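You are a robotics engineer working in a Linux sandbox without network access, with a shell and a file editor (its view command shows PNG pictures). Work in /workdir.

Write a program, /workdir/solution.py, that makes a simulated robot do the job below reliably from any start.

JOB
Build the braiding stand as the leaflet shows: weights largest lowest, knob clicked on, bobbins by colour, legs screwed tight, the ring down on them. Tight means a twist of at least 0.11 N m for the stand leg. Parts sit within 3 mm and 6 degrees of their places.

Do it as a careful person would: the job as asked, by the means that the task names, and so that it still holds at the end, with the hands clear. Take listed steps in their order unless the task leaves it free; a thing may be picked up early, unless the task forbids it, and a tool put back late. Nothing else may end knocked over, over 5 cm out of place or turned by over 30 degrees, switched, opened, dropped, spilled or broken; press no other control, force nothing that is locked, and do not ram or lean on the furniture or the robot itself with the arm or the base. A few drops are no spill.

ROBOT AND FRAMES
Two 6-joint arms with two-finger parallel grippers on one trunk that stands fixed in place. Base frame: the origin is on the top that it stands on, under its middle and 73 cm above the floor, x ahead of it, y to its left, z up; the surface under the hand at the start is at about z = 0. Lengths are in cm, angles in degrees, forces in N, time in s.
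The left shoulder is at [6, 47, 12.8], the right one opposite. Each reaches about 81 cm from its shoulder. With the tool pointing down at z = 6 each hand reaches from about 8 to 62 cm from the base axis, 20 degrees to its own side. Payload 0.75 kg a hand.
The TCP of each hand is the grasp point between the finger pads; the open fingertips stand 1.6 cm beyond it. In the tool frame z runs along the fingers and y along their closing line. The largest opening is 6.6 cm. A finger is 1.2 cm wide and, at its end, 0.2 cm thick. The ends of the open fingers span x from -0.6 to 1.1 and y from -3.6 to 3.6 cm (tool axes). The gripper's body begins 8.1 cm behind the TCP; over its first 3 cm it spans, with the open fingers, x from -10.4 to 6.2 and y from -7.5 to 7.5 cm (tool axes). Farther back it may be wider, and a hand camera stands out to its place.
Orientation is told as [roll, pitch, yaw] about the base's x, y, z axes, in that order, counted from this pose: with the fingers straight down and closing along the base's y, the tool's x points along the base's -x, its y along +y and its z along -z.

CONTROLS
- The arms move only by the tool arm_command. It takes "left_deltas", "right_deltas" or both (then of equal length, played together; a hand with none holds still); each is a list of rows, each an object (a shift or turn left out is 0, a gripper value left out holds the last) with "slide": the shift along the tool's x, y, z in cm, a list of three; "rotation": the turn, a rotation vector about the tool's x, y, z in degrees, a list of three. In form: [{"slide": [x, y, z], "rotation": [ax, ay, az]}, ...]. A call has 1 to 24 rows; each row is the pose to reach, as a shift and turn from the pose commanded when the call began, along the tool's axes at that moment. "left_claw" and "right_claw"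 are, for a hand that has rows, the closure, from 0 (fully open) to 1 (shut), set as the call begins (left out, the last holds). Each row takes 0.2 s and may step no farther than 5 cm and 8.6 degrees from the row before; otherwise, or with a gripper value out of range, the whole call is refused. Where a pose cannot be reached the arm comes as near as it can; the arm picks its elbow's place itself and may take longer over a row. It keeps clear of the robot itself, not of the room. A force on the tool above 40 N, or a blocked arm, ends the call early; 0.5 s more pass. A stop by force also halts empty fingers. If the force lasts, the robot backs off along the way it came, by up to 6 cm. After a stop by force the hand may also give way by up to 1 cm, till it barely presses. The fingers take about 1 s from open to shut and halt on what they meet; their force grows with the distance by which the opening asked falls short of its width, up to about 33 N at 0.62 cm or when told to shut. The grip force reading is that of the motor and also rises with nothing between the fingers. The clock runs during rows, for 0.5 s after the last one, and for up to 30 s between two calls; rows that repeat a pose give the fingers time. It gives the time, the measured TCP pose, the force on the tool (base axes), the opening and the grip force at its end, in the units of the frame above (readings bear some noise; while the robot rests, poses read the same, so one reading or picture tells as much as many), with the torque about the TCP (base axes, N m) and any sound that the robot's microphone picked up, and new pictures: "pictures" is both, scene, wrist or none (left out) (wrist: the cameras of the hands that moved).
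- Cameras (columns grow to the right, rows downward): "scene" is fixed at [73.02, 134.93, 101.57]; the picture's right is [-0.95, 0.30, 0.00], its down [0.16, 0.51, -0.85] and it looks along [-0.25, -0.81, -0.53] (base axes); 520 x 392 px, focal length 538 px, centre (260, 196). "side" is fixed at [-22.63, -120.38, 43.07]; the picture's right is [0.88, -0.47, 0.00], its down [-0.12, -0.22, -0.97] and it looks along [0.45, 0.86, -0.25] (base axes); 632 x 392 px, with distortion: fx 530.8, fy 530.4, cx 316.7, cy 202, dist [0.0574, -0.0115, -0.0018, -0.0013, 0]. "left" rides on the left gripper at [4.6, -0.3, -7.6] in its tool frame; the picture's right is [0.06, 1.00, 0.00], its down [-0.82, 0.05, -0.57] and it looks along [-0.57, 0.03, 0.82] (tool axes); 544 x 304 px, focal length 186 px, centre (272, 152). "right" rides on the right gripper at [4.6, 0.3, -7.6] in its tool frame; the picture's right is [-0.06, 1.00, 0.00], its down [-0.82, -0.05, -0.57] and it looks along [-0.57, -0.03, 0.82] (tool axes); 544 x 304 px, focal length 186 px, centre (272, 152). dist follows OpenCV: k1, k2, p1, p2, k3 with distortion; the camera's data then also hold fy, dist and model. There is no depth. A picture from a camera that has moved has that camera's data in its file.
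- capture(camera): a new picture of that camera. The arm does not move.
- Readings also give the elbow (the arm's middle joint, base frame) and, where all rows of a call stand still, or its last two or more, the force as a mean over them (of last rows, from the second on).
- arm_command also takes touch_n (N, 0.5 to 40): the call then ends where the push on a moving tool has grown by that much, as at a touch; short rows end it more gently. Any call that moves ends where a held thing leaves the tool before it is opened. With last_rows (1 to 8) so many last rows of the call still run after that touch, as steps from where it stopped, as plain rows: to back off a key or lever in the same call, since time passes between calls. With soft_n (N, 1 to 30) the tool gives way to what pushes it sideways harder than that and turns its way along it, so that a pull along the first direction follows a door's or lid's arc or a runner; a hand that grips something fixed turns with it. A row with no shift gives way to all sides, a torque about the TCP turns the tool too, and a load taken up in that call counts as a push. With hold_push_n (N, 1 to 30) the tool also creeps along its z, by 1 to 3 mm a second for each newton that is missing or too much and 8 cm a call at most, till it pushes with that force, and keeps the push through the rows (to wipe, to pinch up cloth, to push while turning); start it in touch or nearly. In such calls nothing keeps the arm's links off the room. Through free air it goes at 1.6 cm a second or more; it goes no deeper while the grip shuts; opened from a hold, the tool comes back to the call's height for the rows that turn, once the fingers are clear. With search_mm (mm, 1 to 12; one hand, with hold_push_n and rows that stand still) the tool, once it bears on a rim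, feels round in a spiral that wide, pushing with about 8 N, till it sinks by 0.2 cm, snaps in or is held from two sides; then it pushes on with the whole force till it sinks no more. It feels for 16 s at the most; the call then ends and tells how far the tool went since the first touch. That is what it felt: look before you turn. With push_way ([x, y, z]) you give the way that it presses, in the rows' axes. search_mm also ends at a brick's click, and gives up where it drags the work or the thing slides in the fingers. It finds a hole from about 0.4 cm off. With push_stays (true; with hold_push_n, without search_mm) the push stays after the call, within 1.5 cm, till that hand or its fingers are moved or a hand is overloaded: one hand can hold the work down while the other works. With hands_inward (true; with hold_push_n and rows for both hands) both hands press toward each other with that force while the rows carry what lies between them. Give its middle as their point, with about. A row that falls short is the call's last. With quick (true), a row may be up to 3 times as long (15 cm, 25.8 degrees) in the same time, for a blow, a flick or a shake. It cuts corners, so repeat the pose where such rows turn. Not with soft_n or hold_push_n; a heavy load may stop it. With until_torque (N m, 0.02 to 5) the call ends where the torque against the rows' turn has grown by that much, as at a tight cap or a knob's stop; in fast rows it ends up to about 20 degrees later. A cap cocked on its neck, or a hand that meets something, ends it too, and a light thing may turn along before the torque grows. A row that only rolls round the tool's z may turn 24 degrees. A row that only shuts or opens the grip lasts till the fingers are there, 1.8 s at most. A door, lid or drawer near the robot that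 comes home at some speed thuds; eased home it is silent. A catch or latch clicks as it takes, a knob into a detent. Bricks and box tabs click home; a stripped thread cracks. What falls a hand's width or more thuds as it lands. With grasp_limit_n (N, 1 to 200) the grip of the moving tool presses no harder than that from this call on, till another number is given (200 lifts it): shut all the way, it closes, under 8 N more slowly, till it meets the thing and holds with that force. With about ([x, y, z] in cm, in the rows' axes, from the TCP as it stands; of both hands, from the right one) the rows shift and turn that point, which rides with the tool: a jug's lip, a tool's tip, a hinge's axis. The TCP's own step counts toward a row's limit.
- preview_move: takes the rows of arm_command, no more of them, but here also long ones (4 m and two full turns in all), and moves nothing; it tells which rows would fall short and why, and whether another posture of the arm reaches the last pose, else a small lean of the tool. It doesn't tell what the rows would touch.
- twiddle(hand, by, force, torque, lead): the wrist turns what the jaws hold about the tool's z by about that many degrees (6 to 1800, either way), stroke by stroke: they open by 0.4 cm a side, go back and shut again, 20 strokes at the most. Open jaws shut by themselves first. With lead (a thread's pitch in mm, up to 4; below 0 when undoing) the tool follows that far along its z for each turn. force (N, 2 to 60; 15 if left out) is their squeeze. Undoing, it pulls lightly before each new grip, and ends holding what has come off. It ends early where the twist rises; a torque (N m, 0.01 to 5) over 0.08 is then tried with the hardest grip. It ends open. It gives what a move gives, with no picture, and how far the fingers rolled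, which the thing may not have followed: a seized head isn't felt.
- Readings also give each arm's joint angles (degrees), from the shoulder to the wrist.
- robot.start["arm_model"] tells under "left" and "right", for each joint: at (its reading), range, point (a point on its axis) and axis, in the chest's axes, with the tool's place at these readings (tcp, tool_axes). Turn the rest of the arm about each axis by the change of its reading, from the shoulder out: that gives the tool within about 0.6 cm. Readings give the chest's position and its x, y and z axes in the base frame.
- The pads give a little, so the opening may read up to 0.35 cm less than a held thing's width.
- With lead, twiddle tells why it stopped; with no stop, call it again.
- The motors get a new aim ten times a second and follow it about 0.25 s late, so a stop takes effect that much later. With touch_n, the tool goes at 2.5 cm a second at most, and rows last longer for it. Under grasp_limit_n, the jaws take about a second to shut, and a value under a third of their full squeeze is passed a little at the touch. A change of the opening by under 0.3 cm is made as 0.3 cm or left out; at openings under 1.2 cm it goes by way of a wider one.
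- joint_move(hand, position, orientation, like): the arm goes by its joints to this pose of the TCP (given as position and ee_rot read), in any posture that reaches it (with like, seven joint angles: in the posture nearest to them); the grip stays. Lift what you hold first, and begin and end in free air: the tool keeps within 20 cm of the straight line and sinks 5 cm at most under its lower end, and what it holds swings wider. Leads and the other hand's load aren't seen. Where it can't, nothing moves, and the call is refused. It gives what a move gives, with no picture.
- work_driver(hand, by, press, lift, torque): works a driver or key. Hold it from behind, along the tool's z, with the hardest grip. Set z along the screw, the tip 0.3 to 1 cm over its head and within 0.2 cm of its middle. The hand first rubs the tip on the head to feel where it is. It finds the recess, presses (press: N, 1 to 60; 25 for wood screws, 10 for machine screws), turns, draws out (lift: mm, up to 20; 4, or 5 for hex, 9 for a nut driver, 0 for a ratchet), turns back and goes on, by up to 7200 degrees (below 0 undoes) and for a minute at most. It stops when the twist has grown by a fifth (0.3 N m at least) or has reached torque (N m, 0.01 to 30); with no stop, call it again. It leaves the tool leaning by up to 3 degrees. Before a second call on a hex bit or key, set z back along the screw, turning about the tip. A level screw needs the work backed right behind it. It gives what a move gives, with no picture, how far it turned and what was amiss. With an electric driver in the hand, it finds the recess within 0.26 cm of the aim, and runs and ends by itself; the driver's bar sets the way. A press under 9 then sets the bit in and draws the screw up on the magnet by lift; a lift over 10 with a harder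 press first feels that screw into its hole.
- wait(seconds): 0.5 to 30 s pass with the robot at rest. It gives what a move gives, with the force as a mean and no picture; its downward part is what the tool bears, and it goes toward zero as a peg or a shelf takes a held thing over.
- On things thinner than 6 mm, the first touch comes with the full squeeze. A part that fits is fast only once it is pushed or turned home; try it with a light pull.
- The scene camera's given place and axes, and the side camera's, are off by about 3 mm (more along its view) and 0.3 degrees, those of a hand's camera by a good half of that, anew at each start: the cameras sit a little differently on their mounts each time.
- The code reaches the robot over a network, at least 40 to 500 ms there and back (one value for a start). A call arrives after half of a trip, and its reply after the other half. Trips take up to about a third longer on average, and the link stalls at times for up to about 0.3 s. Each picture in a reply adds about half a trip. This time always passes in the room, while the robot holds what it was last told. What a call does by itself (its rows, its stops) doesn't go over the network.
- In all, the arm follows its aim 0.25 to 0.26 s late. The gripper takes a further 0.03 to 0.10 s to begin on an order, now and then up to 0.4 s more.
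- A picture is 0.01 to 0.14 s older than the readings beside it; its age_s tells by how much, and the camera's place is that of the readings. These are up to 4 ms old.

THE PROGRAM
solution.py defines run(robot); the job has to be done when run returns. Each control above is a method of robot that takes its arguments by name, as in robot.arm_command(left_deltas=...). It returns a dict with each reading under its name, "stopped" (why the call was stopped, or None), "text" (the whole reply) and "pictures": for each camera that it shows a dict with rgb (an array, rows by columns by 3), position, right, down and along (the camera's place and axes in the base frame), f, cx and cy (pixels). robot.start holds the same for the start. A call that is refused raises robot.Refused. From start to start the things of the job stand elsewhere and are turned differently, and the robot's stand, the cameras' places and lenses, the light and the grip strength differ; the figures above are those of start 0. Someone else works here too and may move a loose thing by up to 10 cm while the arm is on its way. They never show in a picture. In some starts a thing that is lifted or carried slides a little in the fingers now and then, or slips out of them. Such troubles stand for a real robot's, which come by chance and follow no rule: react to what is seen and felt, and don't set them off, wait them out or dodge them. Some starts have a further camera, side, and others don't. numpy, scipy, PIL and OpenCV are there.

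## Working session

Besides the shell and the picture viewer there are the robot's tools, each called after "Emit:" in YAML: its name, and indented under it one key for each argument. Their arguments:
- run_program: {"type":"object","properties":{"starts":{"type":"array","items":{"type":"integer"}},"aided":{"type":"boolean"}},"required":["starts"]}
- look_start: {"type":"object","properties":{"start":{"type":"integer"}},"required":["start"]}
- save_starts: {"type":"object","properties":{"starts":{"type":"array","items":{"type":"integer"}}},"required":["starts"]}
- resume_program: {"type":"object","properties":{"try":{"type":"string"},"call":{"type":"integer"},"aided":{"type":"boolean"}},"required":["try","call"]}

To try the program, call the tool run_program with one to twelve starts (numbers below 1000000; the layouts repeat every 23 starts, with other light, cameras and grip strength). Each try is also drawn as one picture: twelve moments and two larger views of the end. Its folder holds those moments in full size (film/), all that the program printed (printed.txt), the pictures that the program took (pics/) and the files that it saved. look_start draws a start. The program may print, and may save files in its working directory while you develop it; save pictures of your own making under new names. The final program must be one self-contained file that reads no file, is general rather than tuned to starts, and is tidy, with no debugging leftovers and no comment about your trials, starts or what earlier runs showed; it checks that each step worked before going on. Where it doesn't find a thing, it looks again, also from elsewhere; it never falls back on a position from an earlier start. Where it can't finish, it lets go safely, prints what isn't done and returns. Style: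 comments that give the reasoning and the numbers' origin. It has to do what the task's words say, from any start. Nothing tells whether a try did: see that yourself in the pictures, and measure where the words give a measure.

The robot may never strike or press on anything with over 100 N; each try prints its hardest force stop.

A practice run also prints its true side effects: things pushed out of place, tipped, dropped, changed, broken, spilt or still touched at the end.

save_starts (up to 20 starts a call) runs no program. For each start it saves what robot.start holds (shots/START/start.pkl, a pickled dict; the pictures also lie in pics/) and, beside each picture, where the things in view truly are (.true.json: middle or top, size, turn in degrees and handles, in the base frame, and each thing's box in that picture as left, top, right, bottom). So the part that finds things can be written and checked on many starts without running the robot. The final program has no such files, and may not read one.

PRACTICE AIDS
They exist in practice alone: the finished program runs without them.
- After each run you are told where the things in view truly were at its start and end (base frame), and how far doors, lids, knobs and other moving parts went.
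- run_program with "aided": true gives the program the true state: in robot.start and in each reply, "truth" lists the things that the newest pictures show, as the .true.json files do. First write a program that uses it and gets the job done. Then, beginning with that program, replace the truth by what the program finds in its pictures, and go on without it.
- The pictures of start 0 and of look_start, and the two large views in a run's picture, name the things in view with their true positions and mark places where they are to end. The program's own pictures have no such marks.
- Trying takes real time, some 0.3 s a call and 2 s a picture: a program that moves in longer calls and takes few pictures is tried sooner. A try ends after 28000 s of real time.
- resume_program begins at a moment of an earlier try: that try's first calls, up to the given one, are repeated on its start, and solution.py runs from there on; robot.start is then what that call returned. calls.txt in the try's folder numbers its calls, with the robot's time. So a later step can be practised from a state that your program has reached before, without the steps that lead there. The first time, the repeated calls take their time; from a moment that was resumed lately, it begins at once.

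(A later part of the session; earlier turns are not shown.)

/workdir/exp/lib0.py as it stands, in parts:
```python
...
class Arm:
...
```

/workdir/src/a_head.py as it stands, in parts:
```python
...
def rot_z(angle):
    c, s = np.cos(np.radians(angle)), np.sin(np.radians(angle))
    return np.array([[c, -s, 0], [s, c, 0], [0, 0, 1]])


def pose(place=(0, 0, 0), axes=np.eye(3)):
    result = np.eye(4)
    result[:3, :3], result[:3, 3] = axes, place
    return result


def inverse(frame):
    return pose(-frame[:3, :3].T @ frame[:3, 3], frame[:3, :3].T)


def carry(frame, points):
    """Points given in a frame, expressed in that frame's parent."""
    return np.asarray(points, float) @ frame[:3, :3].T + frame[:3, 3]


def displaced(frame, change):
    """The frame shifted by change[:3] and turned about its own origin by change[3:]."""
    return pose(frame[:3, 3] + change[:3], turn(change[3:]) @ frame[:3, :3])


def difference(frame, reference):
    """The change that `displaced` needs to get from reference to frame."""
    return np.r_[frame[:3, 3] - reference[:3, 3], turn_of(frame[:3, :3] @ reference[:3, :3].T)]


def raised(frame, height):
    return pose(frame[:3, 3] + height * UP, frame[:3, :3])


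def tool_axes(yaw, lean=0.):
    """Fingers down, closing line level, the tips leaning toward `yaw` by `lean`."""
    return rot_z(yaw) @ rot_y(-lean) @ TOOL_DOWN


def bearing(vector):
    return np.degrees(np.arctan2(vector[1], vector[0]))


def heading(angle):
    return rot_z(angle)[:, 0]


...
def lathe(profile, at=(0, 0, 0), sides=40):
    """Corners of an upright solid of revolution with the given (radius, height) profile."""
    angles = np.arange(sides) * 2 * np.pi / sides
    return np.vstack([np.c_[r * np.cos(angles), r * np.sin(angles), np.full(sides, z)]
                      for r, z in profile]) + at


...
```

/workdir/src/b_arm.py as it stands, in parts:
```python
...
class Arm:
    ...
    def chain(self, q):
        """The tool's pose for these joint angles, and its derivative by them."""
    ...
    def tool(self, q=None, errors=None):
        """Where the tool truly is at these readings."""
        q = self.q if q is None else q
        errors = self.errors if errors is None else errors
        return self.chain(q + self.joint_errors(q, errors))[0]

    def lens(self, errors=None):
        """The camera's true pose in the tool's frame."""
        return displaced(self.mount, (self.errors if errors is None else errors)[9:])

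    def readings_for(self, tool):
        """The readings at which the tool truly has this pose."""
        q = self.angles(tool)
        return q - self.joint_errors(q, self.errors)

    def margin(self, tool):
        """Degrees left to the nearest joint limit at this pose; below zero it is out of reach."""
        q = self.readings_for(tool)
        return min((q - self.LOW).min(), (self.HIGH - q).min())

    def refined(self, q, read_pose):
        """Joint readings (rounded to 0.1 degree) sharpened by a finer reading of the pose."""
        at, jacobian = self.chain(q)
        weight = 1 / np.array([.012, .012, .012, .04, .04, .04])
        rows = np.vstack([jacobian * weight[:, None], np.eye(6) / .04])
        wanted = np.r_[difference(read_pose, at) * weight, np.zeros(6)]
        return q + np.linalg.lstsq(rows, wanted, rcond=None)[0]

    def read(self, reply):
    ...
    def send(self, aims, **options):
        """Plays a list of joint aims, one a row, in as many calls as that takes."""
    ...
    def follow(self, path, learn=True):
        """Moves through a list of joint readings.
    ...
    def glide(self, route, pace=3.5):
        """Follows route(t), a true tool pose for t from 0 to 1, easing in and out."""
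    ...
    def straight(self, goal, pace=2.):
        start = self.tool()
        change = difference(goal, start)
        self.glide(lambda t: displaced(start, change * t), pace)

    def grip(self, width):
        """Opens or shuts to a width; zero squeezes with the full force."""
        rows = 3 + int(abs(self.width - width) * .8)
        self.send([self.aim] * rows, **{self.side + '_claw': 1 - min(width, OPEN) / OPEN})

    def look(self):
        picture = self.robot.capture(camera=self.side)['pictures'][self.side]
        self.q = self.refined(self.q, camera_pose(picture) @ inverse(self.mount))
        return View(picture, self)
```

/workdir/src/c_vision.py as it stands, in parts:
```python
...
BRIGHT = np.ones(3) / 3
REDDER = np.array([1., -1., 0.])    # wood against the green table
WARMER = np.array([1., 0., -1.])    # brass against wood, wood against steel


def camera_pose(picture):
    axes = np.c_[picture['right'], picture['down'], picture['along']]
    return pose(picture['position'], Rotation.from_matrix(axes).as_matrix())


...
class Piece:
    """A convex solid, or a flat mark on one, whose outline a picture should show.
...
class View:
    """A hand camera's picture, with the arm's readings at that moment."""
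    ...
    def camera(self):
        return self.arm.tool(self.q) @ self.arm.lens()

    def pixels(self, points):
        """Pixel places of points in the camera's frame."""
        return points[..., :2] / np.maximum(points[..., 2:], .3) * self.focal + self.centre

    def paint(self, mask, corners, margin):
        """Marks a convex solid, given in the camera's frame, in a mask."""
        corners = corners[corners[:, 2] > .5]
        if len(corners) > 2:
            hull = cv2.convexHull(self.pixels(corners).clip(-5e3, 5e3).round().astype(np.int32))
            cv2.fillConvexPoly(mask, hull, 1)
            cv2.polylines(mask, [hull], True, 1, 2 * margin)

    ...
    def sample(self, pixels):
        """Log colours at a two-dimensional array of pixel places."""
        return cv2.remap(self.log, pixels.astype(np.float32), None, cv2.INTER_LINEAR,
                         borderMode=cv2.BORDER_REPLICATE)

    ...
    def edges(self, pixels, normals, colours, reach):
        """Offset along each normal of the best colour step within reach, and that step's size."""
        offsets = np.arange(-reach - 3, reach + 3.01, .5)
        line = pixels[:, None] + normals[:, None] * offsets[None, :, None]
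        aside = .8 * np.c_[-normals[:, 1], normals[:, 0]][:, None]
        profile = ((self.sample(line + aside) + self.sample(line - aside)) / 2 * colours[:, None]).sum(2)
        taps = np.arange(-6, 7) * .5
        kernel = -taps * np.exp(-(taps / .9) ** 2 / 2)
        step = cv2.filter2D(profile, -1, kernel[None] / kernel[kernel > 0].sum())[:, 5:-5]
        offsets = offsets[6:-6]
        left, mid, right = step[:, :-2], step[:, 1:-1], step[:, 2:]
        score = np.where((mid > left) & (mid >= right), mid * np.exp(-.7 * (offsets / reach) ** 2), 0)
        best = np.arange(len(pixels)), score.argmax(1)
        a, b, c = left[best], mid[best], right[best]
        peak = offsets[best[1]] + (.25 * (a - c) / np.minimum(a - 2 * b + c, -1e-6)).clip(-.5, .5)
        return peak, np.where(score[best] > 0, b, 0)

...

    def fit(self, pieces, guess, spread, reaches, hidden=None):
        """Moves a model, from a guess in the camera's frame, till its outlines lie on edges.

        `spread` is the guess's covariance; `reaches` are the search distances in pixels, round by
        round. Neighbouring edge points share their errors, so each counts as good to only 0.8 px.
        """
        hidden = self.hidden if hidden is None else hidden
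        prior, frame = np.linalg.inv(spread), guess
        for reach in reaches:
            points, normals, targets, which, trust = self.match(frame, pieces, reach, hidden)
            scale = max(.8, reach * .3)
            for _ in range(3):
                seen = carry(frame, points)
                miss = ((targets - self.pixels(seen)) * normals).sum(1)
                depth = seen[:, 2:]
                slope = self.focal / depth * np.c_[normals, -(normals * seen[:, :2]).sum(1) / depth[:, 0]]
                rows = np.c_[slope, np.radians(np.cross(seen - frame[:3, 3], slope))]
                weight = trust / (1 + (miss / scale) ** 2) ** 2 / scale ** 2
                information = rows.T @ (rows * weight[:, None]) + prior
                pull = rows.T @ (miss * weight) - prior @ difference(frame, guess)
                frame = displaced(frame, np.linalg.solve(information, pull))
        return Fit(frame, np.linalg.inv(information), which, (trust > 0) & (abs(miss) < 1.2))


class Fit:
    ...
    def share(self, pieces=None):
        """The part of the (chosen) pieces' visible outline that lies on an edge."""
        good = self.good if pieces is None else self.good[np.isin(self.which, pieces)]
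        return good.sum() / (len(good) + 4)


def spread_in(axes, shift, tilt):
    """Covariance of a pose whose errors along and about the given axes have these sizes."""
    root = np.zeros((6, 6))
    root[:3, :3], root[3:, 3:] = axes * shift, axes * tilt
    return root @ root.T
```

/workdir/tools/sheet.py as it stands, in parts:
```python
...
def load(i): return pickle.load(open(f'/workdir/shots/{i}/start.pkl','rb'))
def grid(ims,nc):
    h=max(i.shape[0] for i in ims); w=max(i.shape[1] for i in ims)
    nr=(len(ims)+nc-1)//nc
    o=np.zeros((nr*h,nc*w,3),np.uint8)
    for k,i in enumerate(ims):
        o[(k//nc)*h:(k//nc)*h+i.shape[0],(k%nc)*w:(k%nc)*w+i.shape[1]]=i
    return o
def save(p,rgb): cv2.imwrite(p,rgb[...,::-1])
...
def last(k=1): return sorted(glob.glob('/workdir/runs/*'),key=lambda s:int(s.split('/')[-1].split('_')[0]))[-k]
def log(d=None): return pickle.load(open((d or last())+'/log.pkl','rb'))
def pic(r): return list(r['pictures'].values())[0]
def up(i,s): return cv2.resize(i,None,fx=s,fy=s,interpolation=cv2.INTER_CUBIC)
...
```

View /workdir/view/a.png

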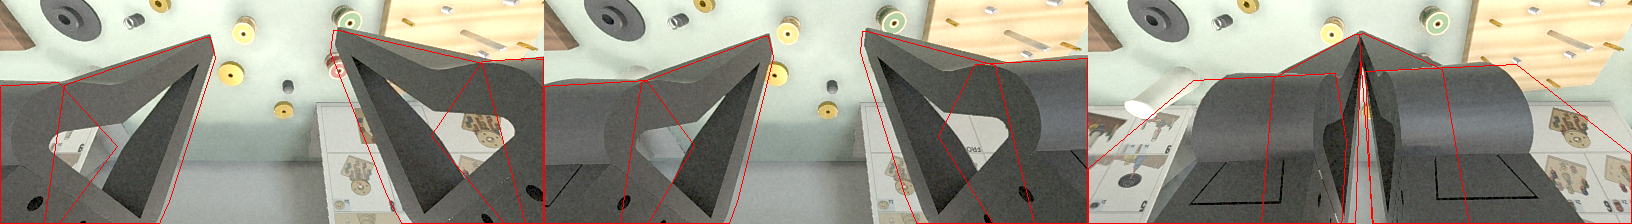

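```bash
cd /workdir && cat > src/d_base.py <<'E'
# ---------------------------------------------------------------- the base as a calibration target

# Sizes of the kit, measured in the hand cameras' pictures. The base's frame has its origin on the
# table under the rod, and the red triangle on its -y side.
BOARD, BOARD_TOP = 11.5, 2.2
ROD_TOP, PIN_TOP, STUD_TOP = 8.2, 4.4, 3.6
STUDS = np.array([[4, -4], [4, 4], [-4, 4], [-4, -4]], float)
PINS = np.array([rot_z(90 * k)[:2, :2] @ at for k in range(4) for at in ([3.1, -9.21], [9.21, -3.1])])
PIN_COLOURS = ['yellow', 'blue', 'green', 'red'] * 2    # the leaflet, anticlockwise from the triangle


def peg(radius, top, at):
    return lathe([(radius, BOARD_TOP), (radius, top - .1), (radius - .1, top)], (*at, 0), 16)


BASE_PIECES = (
    [Piece(np.vstack([box((-r, r), (-r, r), zs) for r, zs in
                      ((BOARD - .2, (0, BOARD_TOP)), (BOARD, (.2, BOARD_TOP - .2)))]),
           REDDER, .06, trust=.5, layer=-1)]
    + [Piece(peg(.39, ROD_TOP, (0, 0)), -.5 * WARMER - .6 * BRIGHT)]
    + [Piece(peg(.25, PIN_TOP, at), .6 * WARMER - .5 * BRIGHT, .1) for at in PINS]
    + [Piece(peg(.37, STUD_TOP, at), -WARMER) for at in STUDS])


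class Calibration:
    """A Kalman filter for both arms' reading errors and the base's place, fed by views of the base.

    The state holds the 15 errors of each arm (6 joint offsets, 3 sags, 6 for the camera's mount),
    then x, y and yaw of the base.
    """

    ARM_DOUBT = np.r_[[2.5] * 6, [.7] * 3, [.2] * 3, [.2] * 3]      # as the robot's data sheet has it
    ARM_DRIFT = np.r_[[.01] * 6, np.zeros(9)]
    VIEW_NOISE = np.diag(np.r_[[.03] * 3, [.08] * 3] ** 2)          # what the error model leaves over

    def __init__(self, arms):
        self.slots = {arm: slice(15 * k, 15 * k + 15) for k, arm in enumerate(arms)}
        self.state = np.zeros(33)
        self.spread = np.diag(np.r_[self.ARM_DOUBT, self.ARM_DOUBT, 1, 1, 1] ** 2)
        for arm, slot in self.slots.items():
            arm.errors = self.state[slot]       # a view into the state, so the arms stay up to date

    @property
    def base(self):
        return self.base_pose(self.state)

    @staticmethod
    def base_pose(state):
        return pose((state[30], state[31], 0), rot_z(state[32]))

    def set_base(self, place, doubt):
        """Starts afresh from a rough (x, y, yaw) that is good to about `doubt` cm."""
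        self.state[30:] = place
        self.spread[30:], self.spread[:, 30:] = 0, 0
        self.spread[30:, 30:] = np.diag([doubt, doubt, 3 * doubt]) ** 2

    def seen_from(self, view, state):
        errors = state[self.slots[view.arm]]
        return inverse(view.arm.tool(view.q, errors) @ view.arm.lens(errors)) @ self.base_pose(state)

    def slopes(self, function):
        """A pose that depends on the state, and its derivative by the state."""
        now = function(self.state)
        return now, np.array([difference(function(self.state + step), now) / .01
                              for step in .01 * np.eye(33)]).T

    def observe(self, view, covers=(), hidden=None):
        """Fits the base in a view and learns from it; returns None if the picture does not agree."""
        guess, slopes = self.slopes(lambda state: self.seen_from(view, state))
        expected = slopes @ self.spread @ slopes.T + self.VIEW_NOISE
        pieces = BASE_PIECES + list(covers)
        # Search as far as the base's corners can be off. Thin pegs only help once the board is near.
        doubt = np.sqrt(np.trace(expected[:3, :3])) + .2 * np.sqrt(np.trace(expected[3:, 3:]))
        reach = 2 * doubt * view.focal / norm(guess[:3, 3])
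        rough = [r for r in (30, 30, 20, 20, 14, 10) if r < 1.5 * reach]
        start = view.fit(pieces[:1] + list(covers), guess, expected, rough, hidden).frame if rough else guess
        fit = view.fit(pieces, guess, expected, (6, 4, 3, 2, 2), hidden, start)
        if fit.count < 60 or fit.share() < .55:
            return None
        gain = self.spread @ slopes.T @ np.linalg.inv(expected)
        change = gain @ difference(fit.frame, guess)
        self.state += change
        self.spread += gain @ (fit.spread - expected) @ gain.T
        # Linearising over a large correction is off by some 5 % of it; that much is left open.
        drift = np.r_[self.ARM_DRIFT, self.ARM_DRIFT, .005, .005, .01]
        self.spread = (self.spread + self.spread.T) / 2 + np.diag((.05 * change) ** 2 + drift ** 2)
        return fit


E
python3 - <<'E'
s=open('/workdir/src/c_vision.py').read()
s=s.replace("def fit(self, pieces, guess, spread, reaches, hidden=None):","def fit(self, pieces, guess, spread, reaches, hidden=None, start=None):")
s=s.replace("prior, frame = np.linalg.inv(spread), guess\n","prior, frame = np.linalg.inv(spread), guess if start is None else start\n")
open('/workdir/src/c_vision.py','w').write(s)
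E
cat > tools/env.py <<'E'
import sys,glob,time; sys.path[:0]=['/workdir/tools']
from sheet import *
_last=last
for f in sorted(glob.glob('/workdir/src/[a-y]_*.py')): exec(compile(open(f).read(),f,'exec'))
np.set_printoptions(precision=2,suppress=True,linewidth=200)
def draw(v,frame,pieces,s=2,o=None,col=(0,0,255)):
    o=up(v.rgb,s) if o is None else o
    for p in pieces:
        c=carry(frame,p.corners); c=c[c[:,2]>.5]
        if len(c)<3: continue
        h=cv2.convexHull(v.pixels(c).astype(np.float32))
        cv2.polylines(o,[(((h+.5)*s-.5).clip(-3e4,3e4)*16).astype(np.int32)],True,col,1,cv2.LINE_AA,4)
    return o
class Stub:
    def __init__(s,start): s.start=start
E
cat > tools/t8.py <<'E'
exec(open('/workdir/tools/env.py').read())
for s in (1,2,6,8,17):
    LOG,am,truth=log(f'runs/007_start{s}'); R=Stub(load(s))
    arms={k:Arm(R,k) for k in ('left','right')}; C=Calibration(list(arms.values()))
    tr=truth['things'] if isinstance(truth,dict) else truth
    b=[t for t in tr if 'base' in t['name']][0]
    C.set_base([b['centre'][0]+1,b['centre'][1]-1,b['yaw']+3],2.)
    t0=time.time(); out=[]
    for r in LOG:
        a=arms[r['side']]; a.read(r['read']); p=pic(r); a.q=a.refined(a.q,camera_pose(p)@inverse(a.mount)); v=View(p,a)
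        g=C.seen_from(v,C.state); f=C.observe(v)
        if f is None: out.append('--'); continue
        pt=np.array([0,-1,11.]); e=carry(f.frame@inverse(g),pt)-pt
        out.append('%s%.0f/%.2f'%(r['side'][0],norm(e)*100,f.share()))
    print(s,' '.join(out),'%.1fs'%(time.time()-t0)); print('  ',C.state[30:],b['centre'],b['yaw']); print('  ',C.state[:15]); print('  ',C.state[15:30])
print(np.sqrt(np.diag(C.spread)))
E
python3 tools/t8.py; cat exp/e4.py
```

```text
1 r56/0.94 r9/0.94 r9/0.96 r7/0.96 r3/0.97 r20/0.96 r2/0.93 r3/0.96 r2/0.94 r6/0.80 r4/0.96 r1/0.96 r4/0.96 r4/0.93 r8/0.74 l98/0.95 l7/0.95 l7/0.89 l12/0.97 l4/0.90 l13/0.96 l4/0.93 l3/0.94 l7/0.70 l3/0.90 l6/0.93 l5/0.94 l1/0.89 0.7s
   [ 33.05  -0.41 -92.03] [32.8, -0.6, 4.1] -93.0
   [ 1.89 -0.94  0.82 -3.22  1.2  -2.34  0.45 -0.32 -0.22  0.23  0.07 -0.   -0.01 -0.13 -0.02]
   [ 0.77 -0.29  0.22 -0.2  -2.01 -1.47  0.35 -0.47  0.14  0.03  0.17 -0.03 -0.1  -0.   -0.02]
2 r155/0.95 r10/0.96 r6/0.95 r3/0.96 r4/0.96 r19/0.98 r4/0.95 r2/0.97 r2/0.97 r3/0.87 r5/0.96 r5/0.97 r2/0.97 r2/0.96 r10/0.57 l46/0.97 l5/0.96 l7/0.95 l13/0.98 l5/0.96 l5/0.96 l3/0.92 l3/0.96 l5/0.80 l12/0.92 l1/0.95 l5/0.97 l1/0.94 0.7s
   [35.07 -2.45 91.95] [35.1, -2.4, 4.1] 92.0
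   [ 0.79 -0.82  0.87 -2.27 -0.05  1.7   0.37 -0.66  0.2   0.28  0.17 -0.09  0.05 -0.12 -0.  ]
   [-0.09 -0.65  0.76  0.45 -0.68  0.33  0.36 -0.61  0.29  0.2   0.09 -0.08 -0.11  0.05 -0.01]
6 r159/0.93 r15/0.94 r4/0.93 r4/0.95 r2/0.95 r14/0.95 r3/0.95 r1/0.93 r2/0.95 r11/0.82 r5/0.95 r4/0.94 r3/0.95 r3/0.95 r6/0.71 l96/0.94 l8/0.92 l12/0.90 l12/0.93 l3/0.92 l22/0.92 l5/0.91 l6/0.92 l10/0.71 l7/0.89 l11/0.90 l5/0.93 l5/0.94 0.7s
   [ 34.19  -1.19 -90.33] [34.0, -1.0, 4.1] -90.0
   [ 0.35 -0.47  0.69 -1.66 -1.41  1.44  0.25 -0.21 -0.23  0.05 -0.16  0.16  0.08 -0.02  0.02]
   [-1.23 -0.69  0.97  2.37  0.02 -2.19  0.48 -0.82  0.36 -0.13  0.02  0.16  0.21  0.1  -0.02]
8 r208/0.94 r34/0.89 r7/0.92 r5/0.93 r4/0.90 r18/0.82 r4/0.90 r2/0.80 r3/0.90 r7/0.71 r7/0.89 r7/0.90 r2/0.94 r5/0.89 -- l104/0.91 l9/0.84 l6/0.80 l7/0.88 l4/0.79 l28/0.78 l8/0.84 l3/0.81 l12/0.80 l7/0.81 l5/0.87 l4/0.89 l3/0.83 0.6s
   [25.   -1.62 -6.58] [25.3, -1.6, 4.1] -6.0
   [-0.54 -0.67  0.83  0.04 -0.84 -1.58  0.54 -0.45 -0.34 -0.23  0.01  0.09 -0.17  0.08 -0.01]
   [-1.68 -1.05  1.43  3.66  0.9  -3.58  0.28 -0.32 -0.22 -0.19 -0.03  0.21  0.23  0.08 -0.02]
17 r194/0.97 r12/0.95 r18/0.96 r7/0.95 r6/0.95 r18/0.98 r5/0.95 r3/0.96 r3/0.97 r9/0.79 r12/0.92 r6/0.92 r7/0.96 r6/0.96 -- l67/0.97 l7/0.96 l9/0.96 l9/0.98 l3/0.95 l28/0.96 l6/0.96 l1/0.96 l6/0.81 l2/0.93 l4/0.93 l2/0.98 l3/0.96 0.6s
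   [ 26.52   4.9  -84.02] [26.4, 5.1, 4.1] -84.0
   [-0.38 -0.09  0.28  0.05 -1.44  0.42  0.14 -0.11  0.06  0.17 -0.01 -0.28 -0.02 -0.03  0.  ]
   [ 0.29  0.43  0.12 -1.97  0.7  -0.98 -0.06 -0.21  0.29 -0.15  0.06  0.17  0.2  -0.01 -0.01]
[0.07 0.29 0.29 0.05 0.1  0.22 0.23 0.35 0.46 0.03 0.03 0.05 0.05 0.07 0.2  0.08 0.29 0.31 0.06 0.09 0.22 0.21 0.35 0.45 0.02 0.03 0.05 0.04 0.05 0.2  0.06 0.06 0.08]
def reach(side,p,R):
    w=np.array(p)-20*R[:,2]; return np.linalg.norm(w-[6,47 if side=='left' else -47,12.8])
def run(robot):
    L=Arm(robot,'left'); A=Arm(robot,'right'); rng=np.random.default_rng(1)
    b=np.array(thing(robot,'braiding stand base')['centre']); b[2]=0
    L.go([L.p[0],L.p[1],28]); L.go([30,38,30],rot_of([0,0,0]))
    A.go([A.p[0],A.p[1],25])
    for X in (A,L):
        y=az(X.side,b); u=np.array([np.cos(np.radians(y)),np.sin(np.radians(y)),0]); v=np.array([-u[1],u[0],0])
        sg=1 if X is A else -1
        for (du,dv,z,pitch,dy,roll) in ((-6,0,22,0,0,0),(0,0,20,0,0,0),(-3,0,13,0,0,0),(-8,4,11,0,0,0),(-4,-5,11,0,0,0),(-4,0,14,0,60*sg,0),(-4,0,14,0,-60*sg,0),(-4,0,14,0,-140*sg,0),(0,0,15,0,0,0),
                 (4,0,12,-20,0,0),(-6,0,11,-30,0,0),(-12,0,13,-40,0,0),(-4,0,16,15,0,0),(-4,0,16,0,0,15)):
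            if X is L and z<19 and dy*sg<-100: continue
            p=b+u*du+v*dv+[0,0,z]; R=rot_of([roll,pitch,y+dy])
            while reach(X.side,p,R)>59.5: p=p-u*.5
            X.go(p,R); snap(X,'base')
        if X is A:
            A.go([30,-10,22],rot_of([0,-20,30])); A.go([43,-4,12],rot_of([0,-45,10])); snap(A,'leaf'); A.go([30,-30,25],rot_of([0,0,0]))
            L.go([30,25,30],rot_of([0,0,-30]))
    pickle.dump((LOG,robot.start['arm_model'],robot.start['truth']),open('log.pkl','wb'))
```

```bash
cd /workdir && python3 - <<'E'
s=open('src/c_vision.py').read()
s=s.replace('''WARMER = np.array([1., 0., -1.])    # brass against wood, wood against steel
''','''WARMER = np.array([1., 0., -1.])    # brass against wood, wood against steel
ANY = np.zeros(3)                   # any change, where the background is not known
''')
s=s.replace('''        profile = ((self.sample(line + aside) + self.sample(line - aside)) / 2 * colours[:, None]).sum(2)
''','''        profile = (self.sample(line + aside) + self.sample(line - aside)) / 2
''')
s=s.replace('''kernel[None] / kernel[kernel > 0].sum())[:, 5:-5]
''','''kernel[None] / kernel[kernel > 0].sum())[:, 5:-5]
        step = np.where(colours.any(1)[:, None], (step * colours[:, None]).sum(2), norm(step, axis=2))
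''')
open('src/c_vision.py','w').write(s)
E
cat > src/e_parts.py <<'E'
# ---------------------------------------------------------------- the loose parts

class Kind:
    """What one sort of part looks like. Its frame has the origin in the middle of its underside."""

    def __init__(self, name, radius, height, pieces, hold):
        self.name, self.radius, self.height, self.pieces = name, radius, height, pieces
        self.hold = hold        # the TCP's height over the underside when it is gripped


def disc(radius, bottom, top, bevel=.06):
    return lathe([(radius - bevel, bottom), (radius, bottom + bevel), (radius, top - bevel),
                  (radius - bevel, top)])


def mark(radius, height, colour, least, at=(0, 0), trust=1.):
    return Piece(lathe([(radius, height)], (*at, 0)), colour, least, trust, layer=1)


def weight(name, diameter):
    pieces = [Piece(disc(diameter / 2, 0, 1.2), ANY, .1), mark(.475, 1.2, -BRIGHT, .1)]
    return Kind(name + ' weight', diameter / 2, 1.2, pieces, 1.85)


WEIGHTS = [weight('largest', 4.8), weight('large', 4.1), weight('small', 3.4), weight('smallest', 2.7)]
KNOB = Kind('knob', 1.1, 2.2, [Piece(lathe([(1.1, 0), (1.1, 1.6), (.95, 2), (.6, 2.2)]), -BRIGHT, .15)], 2.)
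BOBBIN = Kind('bobbin', 1.7, 3.6, [Piece(disc(1.7, 3.05, 3.6), ANY, .1), Piece(disc(1.7, 0, .55), ANY, .1, .3),
                                   mark(.35, 3.6, -BRIGHT, .15)], 3.)
LEG = Kind('leg', 1.1, 14.5, [Piece(disc(1.1, 0, 13), REDDER, .1), Piece(disc(.55, 13, 14.5, .1), ANY, .08)], 11.)


E
cat > exp/dev.py <<'E'

# ================================================================ development only
import pickle, time
np.set_printoptions(precision=2, suppress=True, linewidth=200)
class Recorder:
    def __init__(s, robot):
        s.robot, s.start, s.Refused, s.calls = robot, robot.start, robot.Refused, []
        s.truth = {}
        s.note(robot.start)
    def note(s, r):
        t = r.get('truth') if isinstance(r, dict) else None
        if t: s.last_truth = t['things'] if isinstance(t, dict) else t
    def __getattr__(s, name):
        f = getattr(s.robot, name)
        def call(**kw):
            r = f(**kw); s.note(r)
            slim = dict(r)
            if r.get('pictures'):
                slim['pictures'] = {k: {**p, 'rgb': cv2.imencode('.png', p['rgb'], [cv2.IMWRITE_PNG_COMPRESSION, 1])[1]} for k, p in r['pictures'].items()}
            s.calls.append((name, kw, slim))
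            return r
        return call
    def dump(s, **more):
        pickle.dump(dict(start=s.start, calls=s.calls, **more), open('rec.pkl', 'wb'))
def things(robot, name):
    t = robot.start['truth']; t = t['things'] if isinstance(t, dict) else t
    return [x for x in t if x['name'] == name]
SHOTS = []
def shot(view, tag, *models, s=2):
    o = cv2.resize(view.rgb, None, fx=s, fy=s, interpolation=cv2.INTER_CUBIC)
    for frame, pieces in models:
        for p in pieces:
            c = carry(frame, p.corners); c = c[c[:, 2] > .5]
            if len(c) < 3: continue
            h = cv2.convexHull(view.pixels(c).astype(np.float32))
            cv2.polylines(o, [(((h + .5) * s - .5).clip(-3e4, 3e4) * 16).astype(np.int32)], True, (0, 0, 255), 1, cv2.LINE_AA, 4)
    SHOTS.append(tag)
    cv2.imwrite('s%03d_%s.jpg' % (len(SHOTS), tag), o[..., ::-1], [cv2.IMWRITE_JPEG_QUALITY, 93])
E
cat > exp/x0.py <<'E'
class X:
    def __init__(s, robot):
        s.robot=robot; s.L,s.R=Arm(robot,'left'),Arm(robot,'right'); s.C=Calibration([s.L,s.R])
        b=things(robot,'braiding stand base')[0]; s.C.set_base([*b['centre'][:2],b['yaw']],1.); s.b=np.r_[b['centre'][:2],0]
    def az(s,a,p): return bearing(np.array(p)[:2]-a.shoulder[:2])
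    def over(s,a,p,z,lean=0,dy=0): return pose([p[0],p[1],z],tool_axes(s.az(a,p)+dy,lean))
    def travel(s,a,goal,z=20):
        t=a.tool()
        if t[2,3]<z-.5:
            up=raised(t,z-t[2,3])
            while a.margin(up)<0: up=displaced(up,np.r_[-heading(s.az(a,t[:3,3]))*.5,0,0,0])
            a.straight(up)
        q0=a.q.copy(); hi=raised(goal,max(0,z-goal[2,3]))
        while a.margin(hi)<0: hi=displaced(hi,np.r_[-heading(s.az(a,hi[:3,3]))*.5,0,0,0])
        q1=a.readings_for(hi); a.glide(lambda t:a.tool(q0+(q1-q0)*t))
        if goal[2,3]<z: a.straight(goal)
    def calib(s,a):
        sg=1 if a is s.R else -1; u=heading(s.az(a,s.b))
        for du,z,lean,dy in ((-8,24,0,0),(-4,15,0,0),(-5,14,0,60*sg),(-5,14,0,-70*sg),(-8,12,32,0)):
            g=s.over(a,s.b+u*du,z,lean,dy)
            while a.margin(g)<0: g=displaced(g,np.r_[-u*.5,0,0,0])
            s.travel(a,g,12); f=s.C.observe(a.look()); print('cal',a.side,f and (f.count,round(f.share(),2)),'err',difference(a.tool(),g))
    def settle(s,a,goal,local=(0,0,0),tol=.05):
        want=carry(goal,local)
        for k in range(20):
            e=want-carry(a.tool(),local); print('   e',e,end='')
            if norm(e[:2])<tol and abs(e[2])<.15: break
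            if norm(e[:2])>.4 or abs(e[2])>.15: a.follow([a.readings_for(goal)]); continue
            J=a.chain(a.q)[1][:2,3:5]; d=np.linalg.solve(J,e[:2]); d[abs(d)<.07]=0
            a.follow([a.q+np.r_[0,0,0,d,0]])
        print(' n',k)
    def locate(s,a,kind,p,tag,z=0):
        v=a.look(); back=inverse(v.camera)
        f=v.fit(kind.pieces,back@pose([p[0],p[1],z]),spread_in(back[:3,:3],(.5,.5,.15),(.2,.2,.01)),(12,8,5,3,2,2))
        shot(v,tag,(f.frame,kind.pieces)); w=v.camera@f.frame; print(tag,'at',w[:3,3],'share',round(f.share(),2),f.count); return w[:3,3]
    def inhand(s,a,kind,held,tag):
        v=a.look(); back=inverse(a.lens())
        f=v.fit(kind.pieces,back@held,spread_in(back[:3,:3],(.25,.04,.25),(1,2,.01)),(8,5,3,2,2))
        hid=v.hidden.copy()
        for p in kind.pieces: v.paint(hid,carry(f.frame,p.corners),3)
        now=a.lens()@f.frame; g=s.C.observe(v,hidden=hid)
        shot(v,tag,(f.frame,kind.pieces),(s.C.seen_from(v,s.C.state),BASE_PIECES))
        print(tag,'slid',difference(now,held),'share',round(f.share(),2),f.count,'base',g and (g.count,round(g.share(),2))); return now
    def pick(s,a,kind,p,lean=0,dy=0,tag='',z=0):
        s.travel(a,s.over(a,p,z+kind.hold+5+(kind is LEG)*2,lean,dy),14+z+(kind is LEG)*8); a.grip(min(6.6,2*kind.radius+1.6))
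        p=s.locate(a,kind,p,tag+'_pre',z); g=s.over(a,p,z+kind.hold,lean,dy)
        a.straight(raised(g,.8)); a.follow([a.readings_for(raised(g,.3))]); s.settle(a,g,tol=.12)
        held=inverse(a.tool())@pose([p[0],p[1],z]); held[1,3]=0
        a.grip(0); print('width',a.width,a.reply[a.side+'_gripper_force'])
        a.straight(raised(a.tool(),5)); return s.inhand(a,kind,held,tag+'_held')
    def lower(s,a,dz,step=.2,**kw):
        J=a.chain(a.q)[1]; d=np.zeros(6); d[1]=-dz/J[2,1]; n=int(np.ceil(dz/step))
        a.follow([a.q+d*k/n for k in range(1,n+1)],learn=False)
    def hover(s,a,kind,held,at,top,lean,dy,tag,off=(0,0),gap=.3):
        def goal():
            p=carry(s.C.base,[*at,top+gap])+[*off,0]; ax=tool_axes(s.az(a,p)+dy,lean)
            return pose(p-ax@held[:3,3],ax)
        s.travel(a,raised(goal(),1.5),top+kind.hold+2 if kind is LEG else 14); held=s.inhand(a,kind,held,tag+'_over')
        a.straight(raised(goal(),.3)); s.settle(a,goal(),held[:3,3]); return held
    def rel(s,a,held,at): 
        T=inverse(s.C.base)@a.tool()@held; return np.r_[T[:3,3]-[*at,0],T[:2,2]*57.3]
E
cat > exp/x1.py <<'E'
def run(robot):
    robot=Recorder(robot)
    try: go(robot)
    finally: robot.dump()
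def go(robot):
    x=X(robot); R,L=x.R,x.L
    x.travel(L,pose([30,38,30],tool_axes(0)),26); x.calib(R)
    for kind,name,k,off in zip(WEIGHTS,('largest','large','small','smallest'),range(4),(0,.1,.2,.3)):
        p=things(robot,name+' counterweight')[0]['centre']
        held=x.pick(R,kind,p,10,0,name)
        held=x.hover(R,kind,held,(0,0),ROD_TOP,10,0,name,(off,0)); print('hover',x.rel(R,held,(0,0)))
        x.lower(R,.9); print('low',x.rel(R,held,(0,0)),R.force)
        if x.rel(R,held,(0,0))[2]>ROD_TOP-.3:
            x.lower(R,1.); print('low2',x.rel(R,held,(0,0)),R.force)
        if x.rel(R,held,(0,0))[2]>ROD_TOP-.3:
            R.send([R.aim]*3,hold_push_n=5,search_mm=5,push_way=(R.tool()[:3,:3].T@-UP).tolist()); print(R.reply['text']); print('search',x.rel(R,held,(0,0)),R.force); return
        r=x.rel(R,held,(0,0)); g=raised(R.tool(),2.2+1.2*k-r[2]); R.straight(g,1.); print('seat',x.rel(R,held,(0,0)),R.force)
        x.inhand(R,kind,held,name+'_seat'); R.grip(2*kind.radius+1.); R.straight(raised(R.tool(),7))
    v=R.look(); shot(v,'end')
E
cat > tools/mk.sh <<'E'
#!/bin/bash
cd /workdir; cat src/[a-y]_*.py exp/dev.py "$@" > solution.py; python3 -c "import ast;ast.parse(open('solution.py').read())"
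E
chmod +x tools/mk.sh; tools/mk.sh exp/x0.py exp/x1.py
```

```text
(no output)
```

Emit:
run_program:
  starts: [0]
  aided: true

```text
start 0: the program crashed; ended at 162 s after 106 calls; force stops 0; side effects: bs weight c is still touched; picture: runs/011_start0/film.png
truly, at the start (base frame, cm): braiding stand base middle [36.2, -2.0, 4.1], turned -83.0 degrees; largest counterweight middle [44.3, -38.5, 0.6], turned -36.0 degrees; large counterweight middle [53.6, -28.7, 0.6], turned -22.0 degrees; small counterweight middle [25.0, -34.1, 0.6], turned -127.0 degrees; smallest counterweight middle [31.5, -47.4, 0.6], turned 113.0 degrees; braiding bobbin middle [42.1, -19.8, 1.8], turned -119.0 degrees; braiding bobbin middle [23.2, -46.2, 1.8], turned -7.0 degrees; braiding bobbin middle [11.7, -11.2, 1.8], turned 109.0 degrees; braiding bobbin middle [35.5, -34.9, 1.8], turned -150.0 degrees; braiding bobbin middle [25.9, -40.5, 1.8], turned 104.0 degrees; braiding bobbin middle [13.2, -22.5, 1.8], turned -109.0 degrees; braiding bobbin middle [23.3, -25.1, 1.8], turned 32.0 degrees; braiding bobbin middle [34.1, -19.7, 1.8], turned -63.0 degrees; top ring middle [39.9, 26.7, 0.8], turned -68.0 degrees; weight knob middle [47.3, -27.9, 1.1], turned -88.0 degrees; stand leg middle [19.1, 31.9, 8.7], turned -105.0 degrees
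truly, at the end (base frame, cm): braiding stand base middle [36.2, -2.0, 4.1], turned -83.0 degrees; largest counterweight middle [36.2, -2.0, 2.8], turned 9.0 degrees; large counterweight middle [36.2, -2.0, 4.0], turned 14.0 degrees; small counterweight middle [36.2, -1.9, 5.2], turned -107.0 degrees; smallest counterweight middle [31.5, -47.4, 0.6], turned 113.0 degrees; braiding bobbin middle [42.1, -19.8, 1.8], turned -119.0 degrees; braiding bobbin middle [23.2, -46.2, 1.8], turned -7.0 degrees; braiding bobbin middle [11.7, -11.2, 1.8], turned 109.0 degrees; braiding bobbin middle [35.5, -34.9, 1.8], turned -150.0 degrees; braiding bobbin middle [25.9, -40.5, 1.8], turned 104.0 degrees; braiding bobbin middle [23.3, -25.1, 1.8], turned 32.0 degrees; braiding bobbin middle [34.1, -19.7, 1.8], turned -63.0 degrees; top ring middle [39.9, 26.7, 0.8], turned -68.0 degrees; weight knob middle [47.3, -27.9, 1.1], turned -88.0 degrees; stand leg middle [19.1, 31.9, 8.7], turned -105.0 degrees; stand leg middle [17.7, 26.7, 8.7], turned -105.0 degrees
01  0.45 -0.65 -0.  ] share 0.83 115 base (327, np.float64(0.75))
large_pre at [ 52.95 -29.02  -0.26] share 0.91 114
   e [-0.08  0.07 -0.27]   e [-0.11  0.04 -0.13] n 1
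width 3.92 32.7
large_held slid [ 0.08  0.01  0.11 -0.07 -0.29  0.  ] share 0.92 111 base None
large_over slid [ 0.    0.    0.01 -0.11  0.19  0.  ] share 0.93 112 base (311, np.float64(0.94))
   e [ 0.1  -0.05 -0.33]   e [-0.04 -0.03 -0.02] n 1
hover [-0.01  0.14  8.52  0.43  0.09]
low [ 0.05  0.03  7.52 -0.33  0.88] [-2.5 -4.1 -0.3]
seat [ 0.07 -0.03  3.41 -0.16  0.78] [-0.1  0.8  1.2]
large_seat slid [ 0.02  0.01 -0.03  0.21 -0.23 -0.  ] share 0.84 102 base (321, np.float64(0.67))
small_pre at [ 24.5  -33.93   0.07] share 0.42 46
   e [-0.02  0.02 -0.2 ]   e [-0.06 -0.06  0.04] n 1
width 3.22 32.9
small_held slid [-0.08 -0.01 -0.37 -0.1   1.5   0.  ] share 0.38 36 base None
small_over slid [-0.02  0.01  0.04 -0.16  0.25  0.  ] share 0.44 42 base (312, np.float64(0.88))
   e [-0.12 -0.01 -0.25]   e [ 0.03 -0.11 -0.06]   e [ 0.05 -0.1  -0.06]   e [ 0.07 -0.1  -0.08]   e [ 0.07 -0.08 -0.09]   e [ 0.06 -0.09 -0.11]   e [ 0.08 -0.04 -0.15]   e [-0.09  0.26 -0.2 ]   e [-0.19  0.13 -0.18]   e [-0.2   0.11 -0.19]   e [-0.2   0.11 -0.19]   e [-0.19  0.1  -0.19]   e [-0.19  0.1  -0.18]   e [-0.21  0.08 -0.18]   e [-0.19  0.07 -0.2 ]   e [-0.2   0.06 -0.19]   e [-0.19  0.05 -0.19]   e [-0.2   0.03 -0.19]   e [-0.2   0.03 -0.2 ]   e [-0.19  0.02 -0.2 ] n 19
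hover [ 0.07  0.37  8.68 -0.91  1.01]
low [ 0.07  0.38  8.62 -0.99  0.97] [ 3.  -1.3 24.7]
low2 [ 0.06  0.37  8.61 -1.02  0.95] [ 3.4 -1.3 24.6]
Traceback (most recent call last):
  File "solution.py", line 661, in run
    try: go(robot)
         ~~^^^^^^^
  File "solution.py", line 674, in go
    R.send([R.aim]*3,hold_push_n=5,search_mm=5,push_way=(R.tool()[:3,:3].T@-UP).tolist()); print(R.reply['text']); print('search',x.rel(R,held,(0,0)),R.force); return
    ~~~~~~^^^^^^^^^^^^^^^^^^^^^^^^^^^^^^^^^^^^^^^^^^^^^^^^^^^^^^^^^^^^^^^^^^^^^^^^^^^^^^^
  File "solution.py", line 211, in send
    raise Failure(f"the {self.side} arm was stopped: {self.reply['stopped']}")
<run_path>.Failure: the right arm was stopped: stopped in row 3 (right hand): it sank and bears again, or is held from two sides; the commanded pose is now the measured one
```

```bash
cd /workdir && head -24 runs/011_start0/printed.txt; cat >> tools/sheet.py <<'E'
def shots(pats,d=None,nc=3,crop=None,sc=1):
    d=d or last(); fs=[f for f in sorted(glob.glob(d+'/s[0-9]*.jpg')) if any(p in f.split('/')[-1] for p in pats)]; ims=[]
    for f in fs:
        o=cv2.imread(f)[...,::-1]
        if crop: o=o[crop[1]:crop[3],crop[0]:crop[2]]
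        o=cv2.resize(o,None,fx=sc,fy=sc,interpolation=cv2.INTER_AREA if sc<1 else cv2.INTER_CUBIC).copy()
        cv2.putText(o,f.split('/')[-1][1:-4],(3,14),0,.5,(255,0,255),1,cv2.LINE_AA); ims.append(o)
    save('/workdir/view/a.png',grid(ims,nc))
E
python3 -c "
import sys; sys.path[:0]=['tools']
from sheet import *
shots(['_'],crop=(290,0,800,430),nc=4,sc=.8)"
```

```text
cal right (343, np.float64(0.94)) err [-0.09 -0.31 -0.92 -1.78  2.04  0.59]
cal right (382, np.float64(0.94)) err [ 0.14 -0.68  0.04 -0.58 -0.03  1.9 ]
cal right (386, np.float64(0.95)) err [-0.23  0.19 -0.29 -0.04  0.57 -0.29]
cal right (392, np.float64(0.95)) err [-0.04 -0.11 -0.   -0.13 -0.17  0.1 ]
cal right (430, np.float64(0.94)) err [ 0.17  0.41  0.58  0.55  0.4  -1.16]
largest_pre at [ 43.41 -38.72  -0.29] share 0.93 136
   e [ 0.03 -0.07 -0.24]   e [ 0.04 -0.03 -0.  ] n 1
width 4.66 33.3
largest_held slid [ 0.05  0.02  0.17  0.2  -0.68  0.  ] share 0.96 132 base None
largest_over slid [ 0.01 -0.01  0.01 -0.05  0.56 -0.  ] share 0.93 127 base (303, np.float64(0.94))
   e [-0.05 -0.16 -0.09]   e [0.04 0.1  0.2 ]   e [ 0.05 -0.02  0.05]   e [-0.11 -0.02  0.12]   e [0.11 0.16 0.15]   e [0.11 0.13 0.12]   e [-0.04  0.08  0.09]   e [-0.03 -0.24  0.09]   e [ 0.06 -0.02  0.1 ]   e [-0.05  0.12  0.12]   e [0.11 0.02 0.11]   e [-0.04 -0.06  0.06]   e [0.01 0.05 0.08] n 12
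hover [ 0.05 -0.01  8.42  0.11 -0.34]
low [ 0.09 -0.03  7.88 -0.37 -0.01] [-3.6 -4.8 -1.4]
seat [-0.05  0.02  2.59 -0.05 -0.38] [-0.7 -0.5  1.4]
largest_seat slid [ 0.    0.01  0.01  0.45 -0.65 -0.  ] share 0.83 115 base (327, np.float64(0.75))
large_pre at [ 52.95 -29.02  -0.26] share 0.91 114
   e [-0.08  0.07 -0.27]   e [-0.11  0.04 -0.13] n 1
width 3.92 32.7
large_held slid [ 0.08  0.01  0.11 -0.07 -0.29  0.  ] share 0.92 111 base None
large_over slid [ 0.    0.    0.01 -0.11  0.19  0.  ] share 0.93 112 base (311, np.float64(0.94))
   e [ 0.1  -0.05 -0.33]   e [-0.04 -0.03 -0.02] n 1
hover [-0.01  0.14  8.52  0.43  0.09]
low [ 0.05  0.03  7.52 -0.33  0.88] [-2.5 -4.1 -0.3]
seat [ 0.07 -0.03  3.41 -0.16  0.78] [-0.1  0.8  1.2]
```

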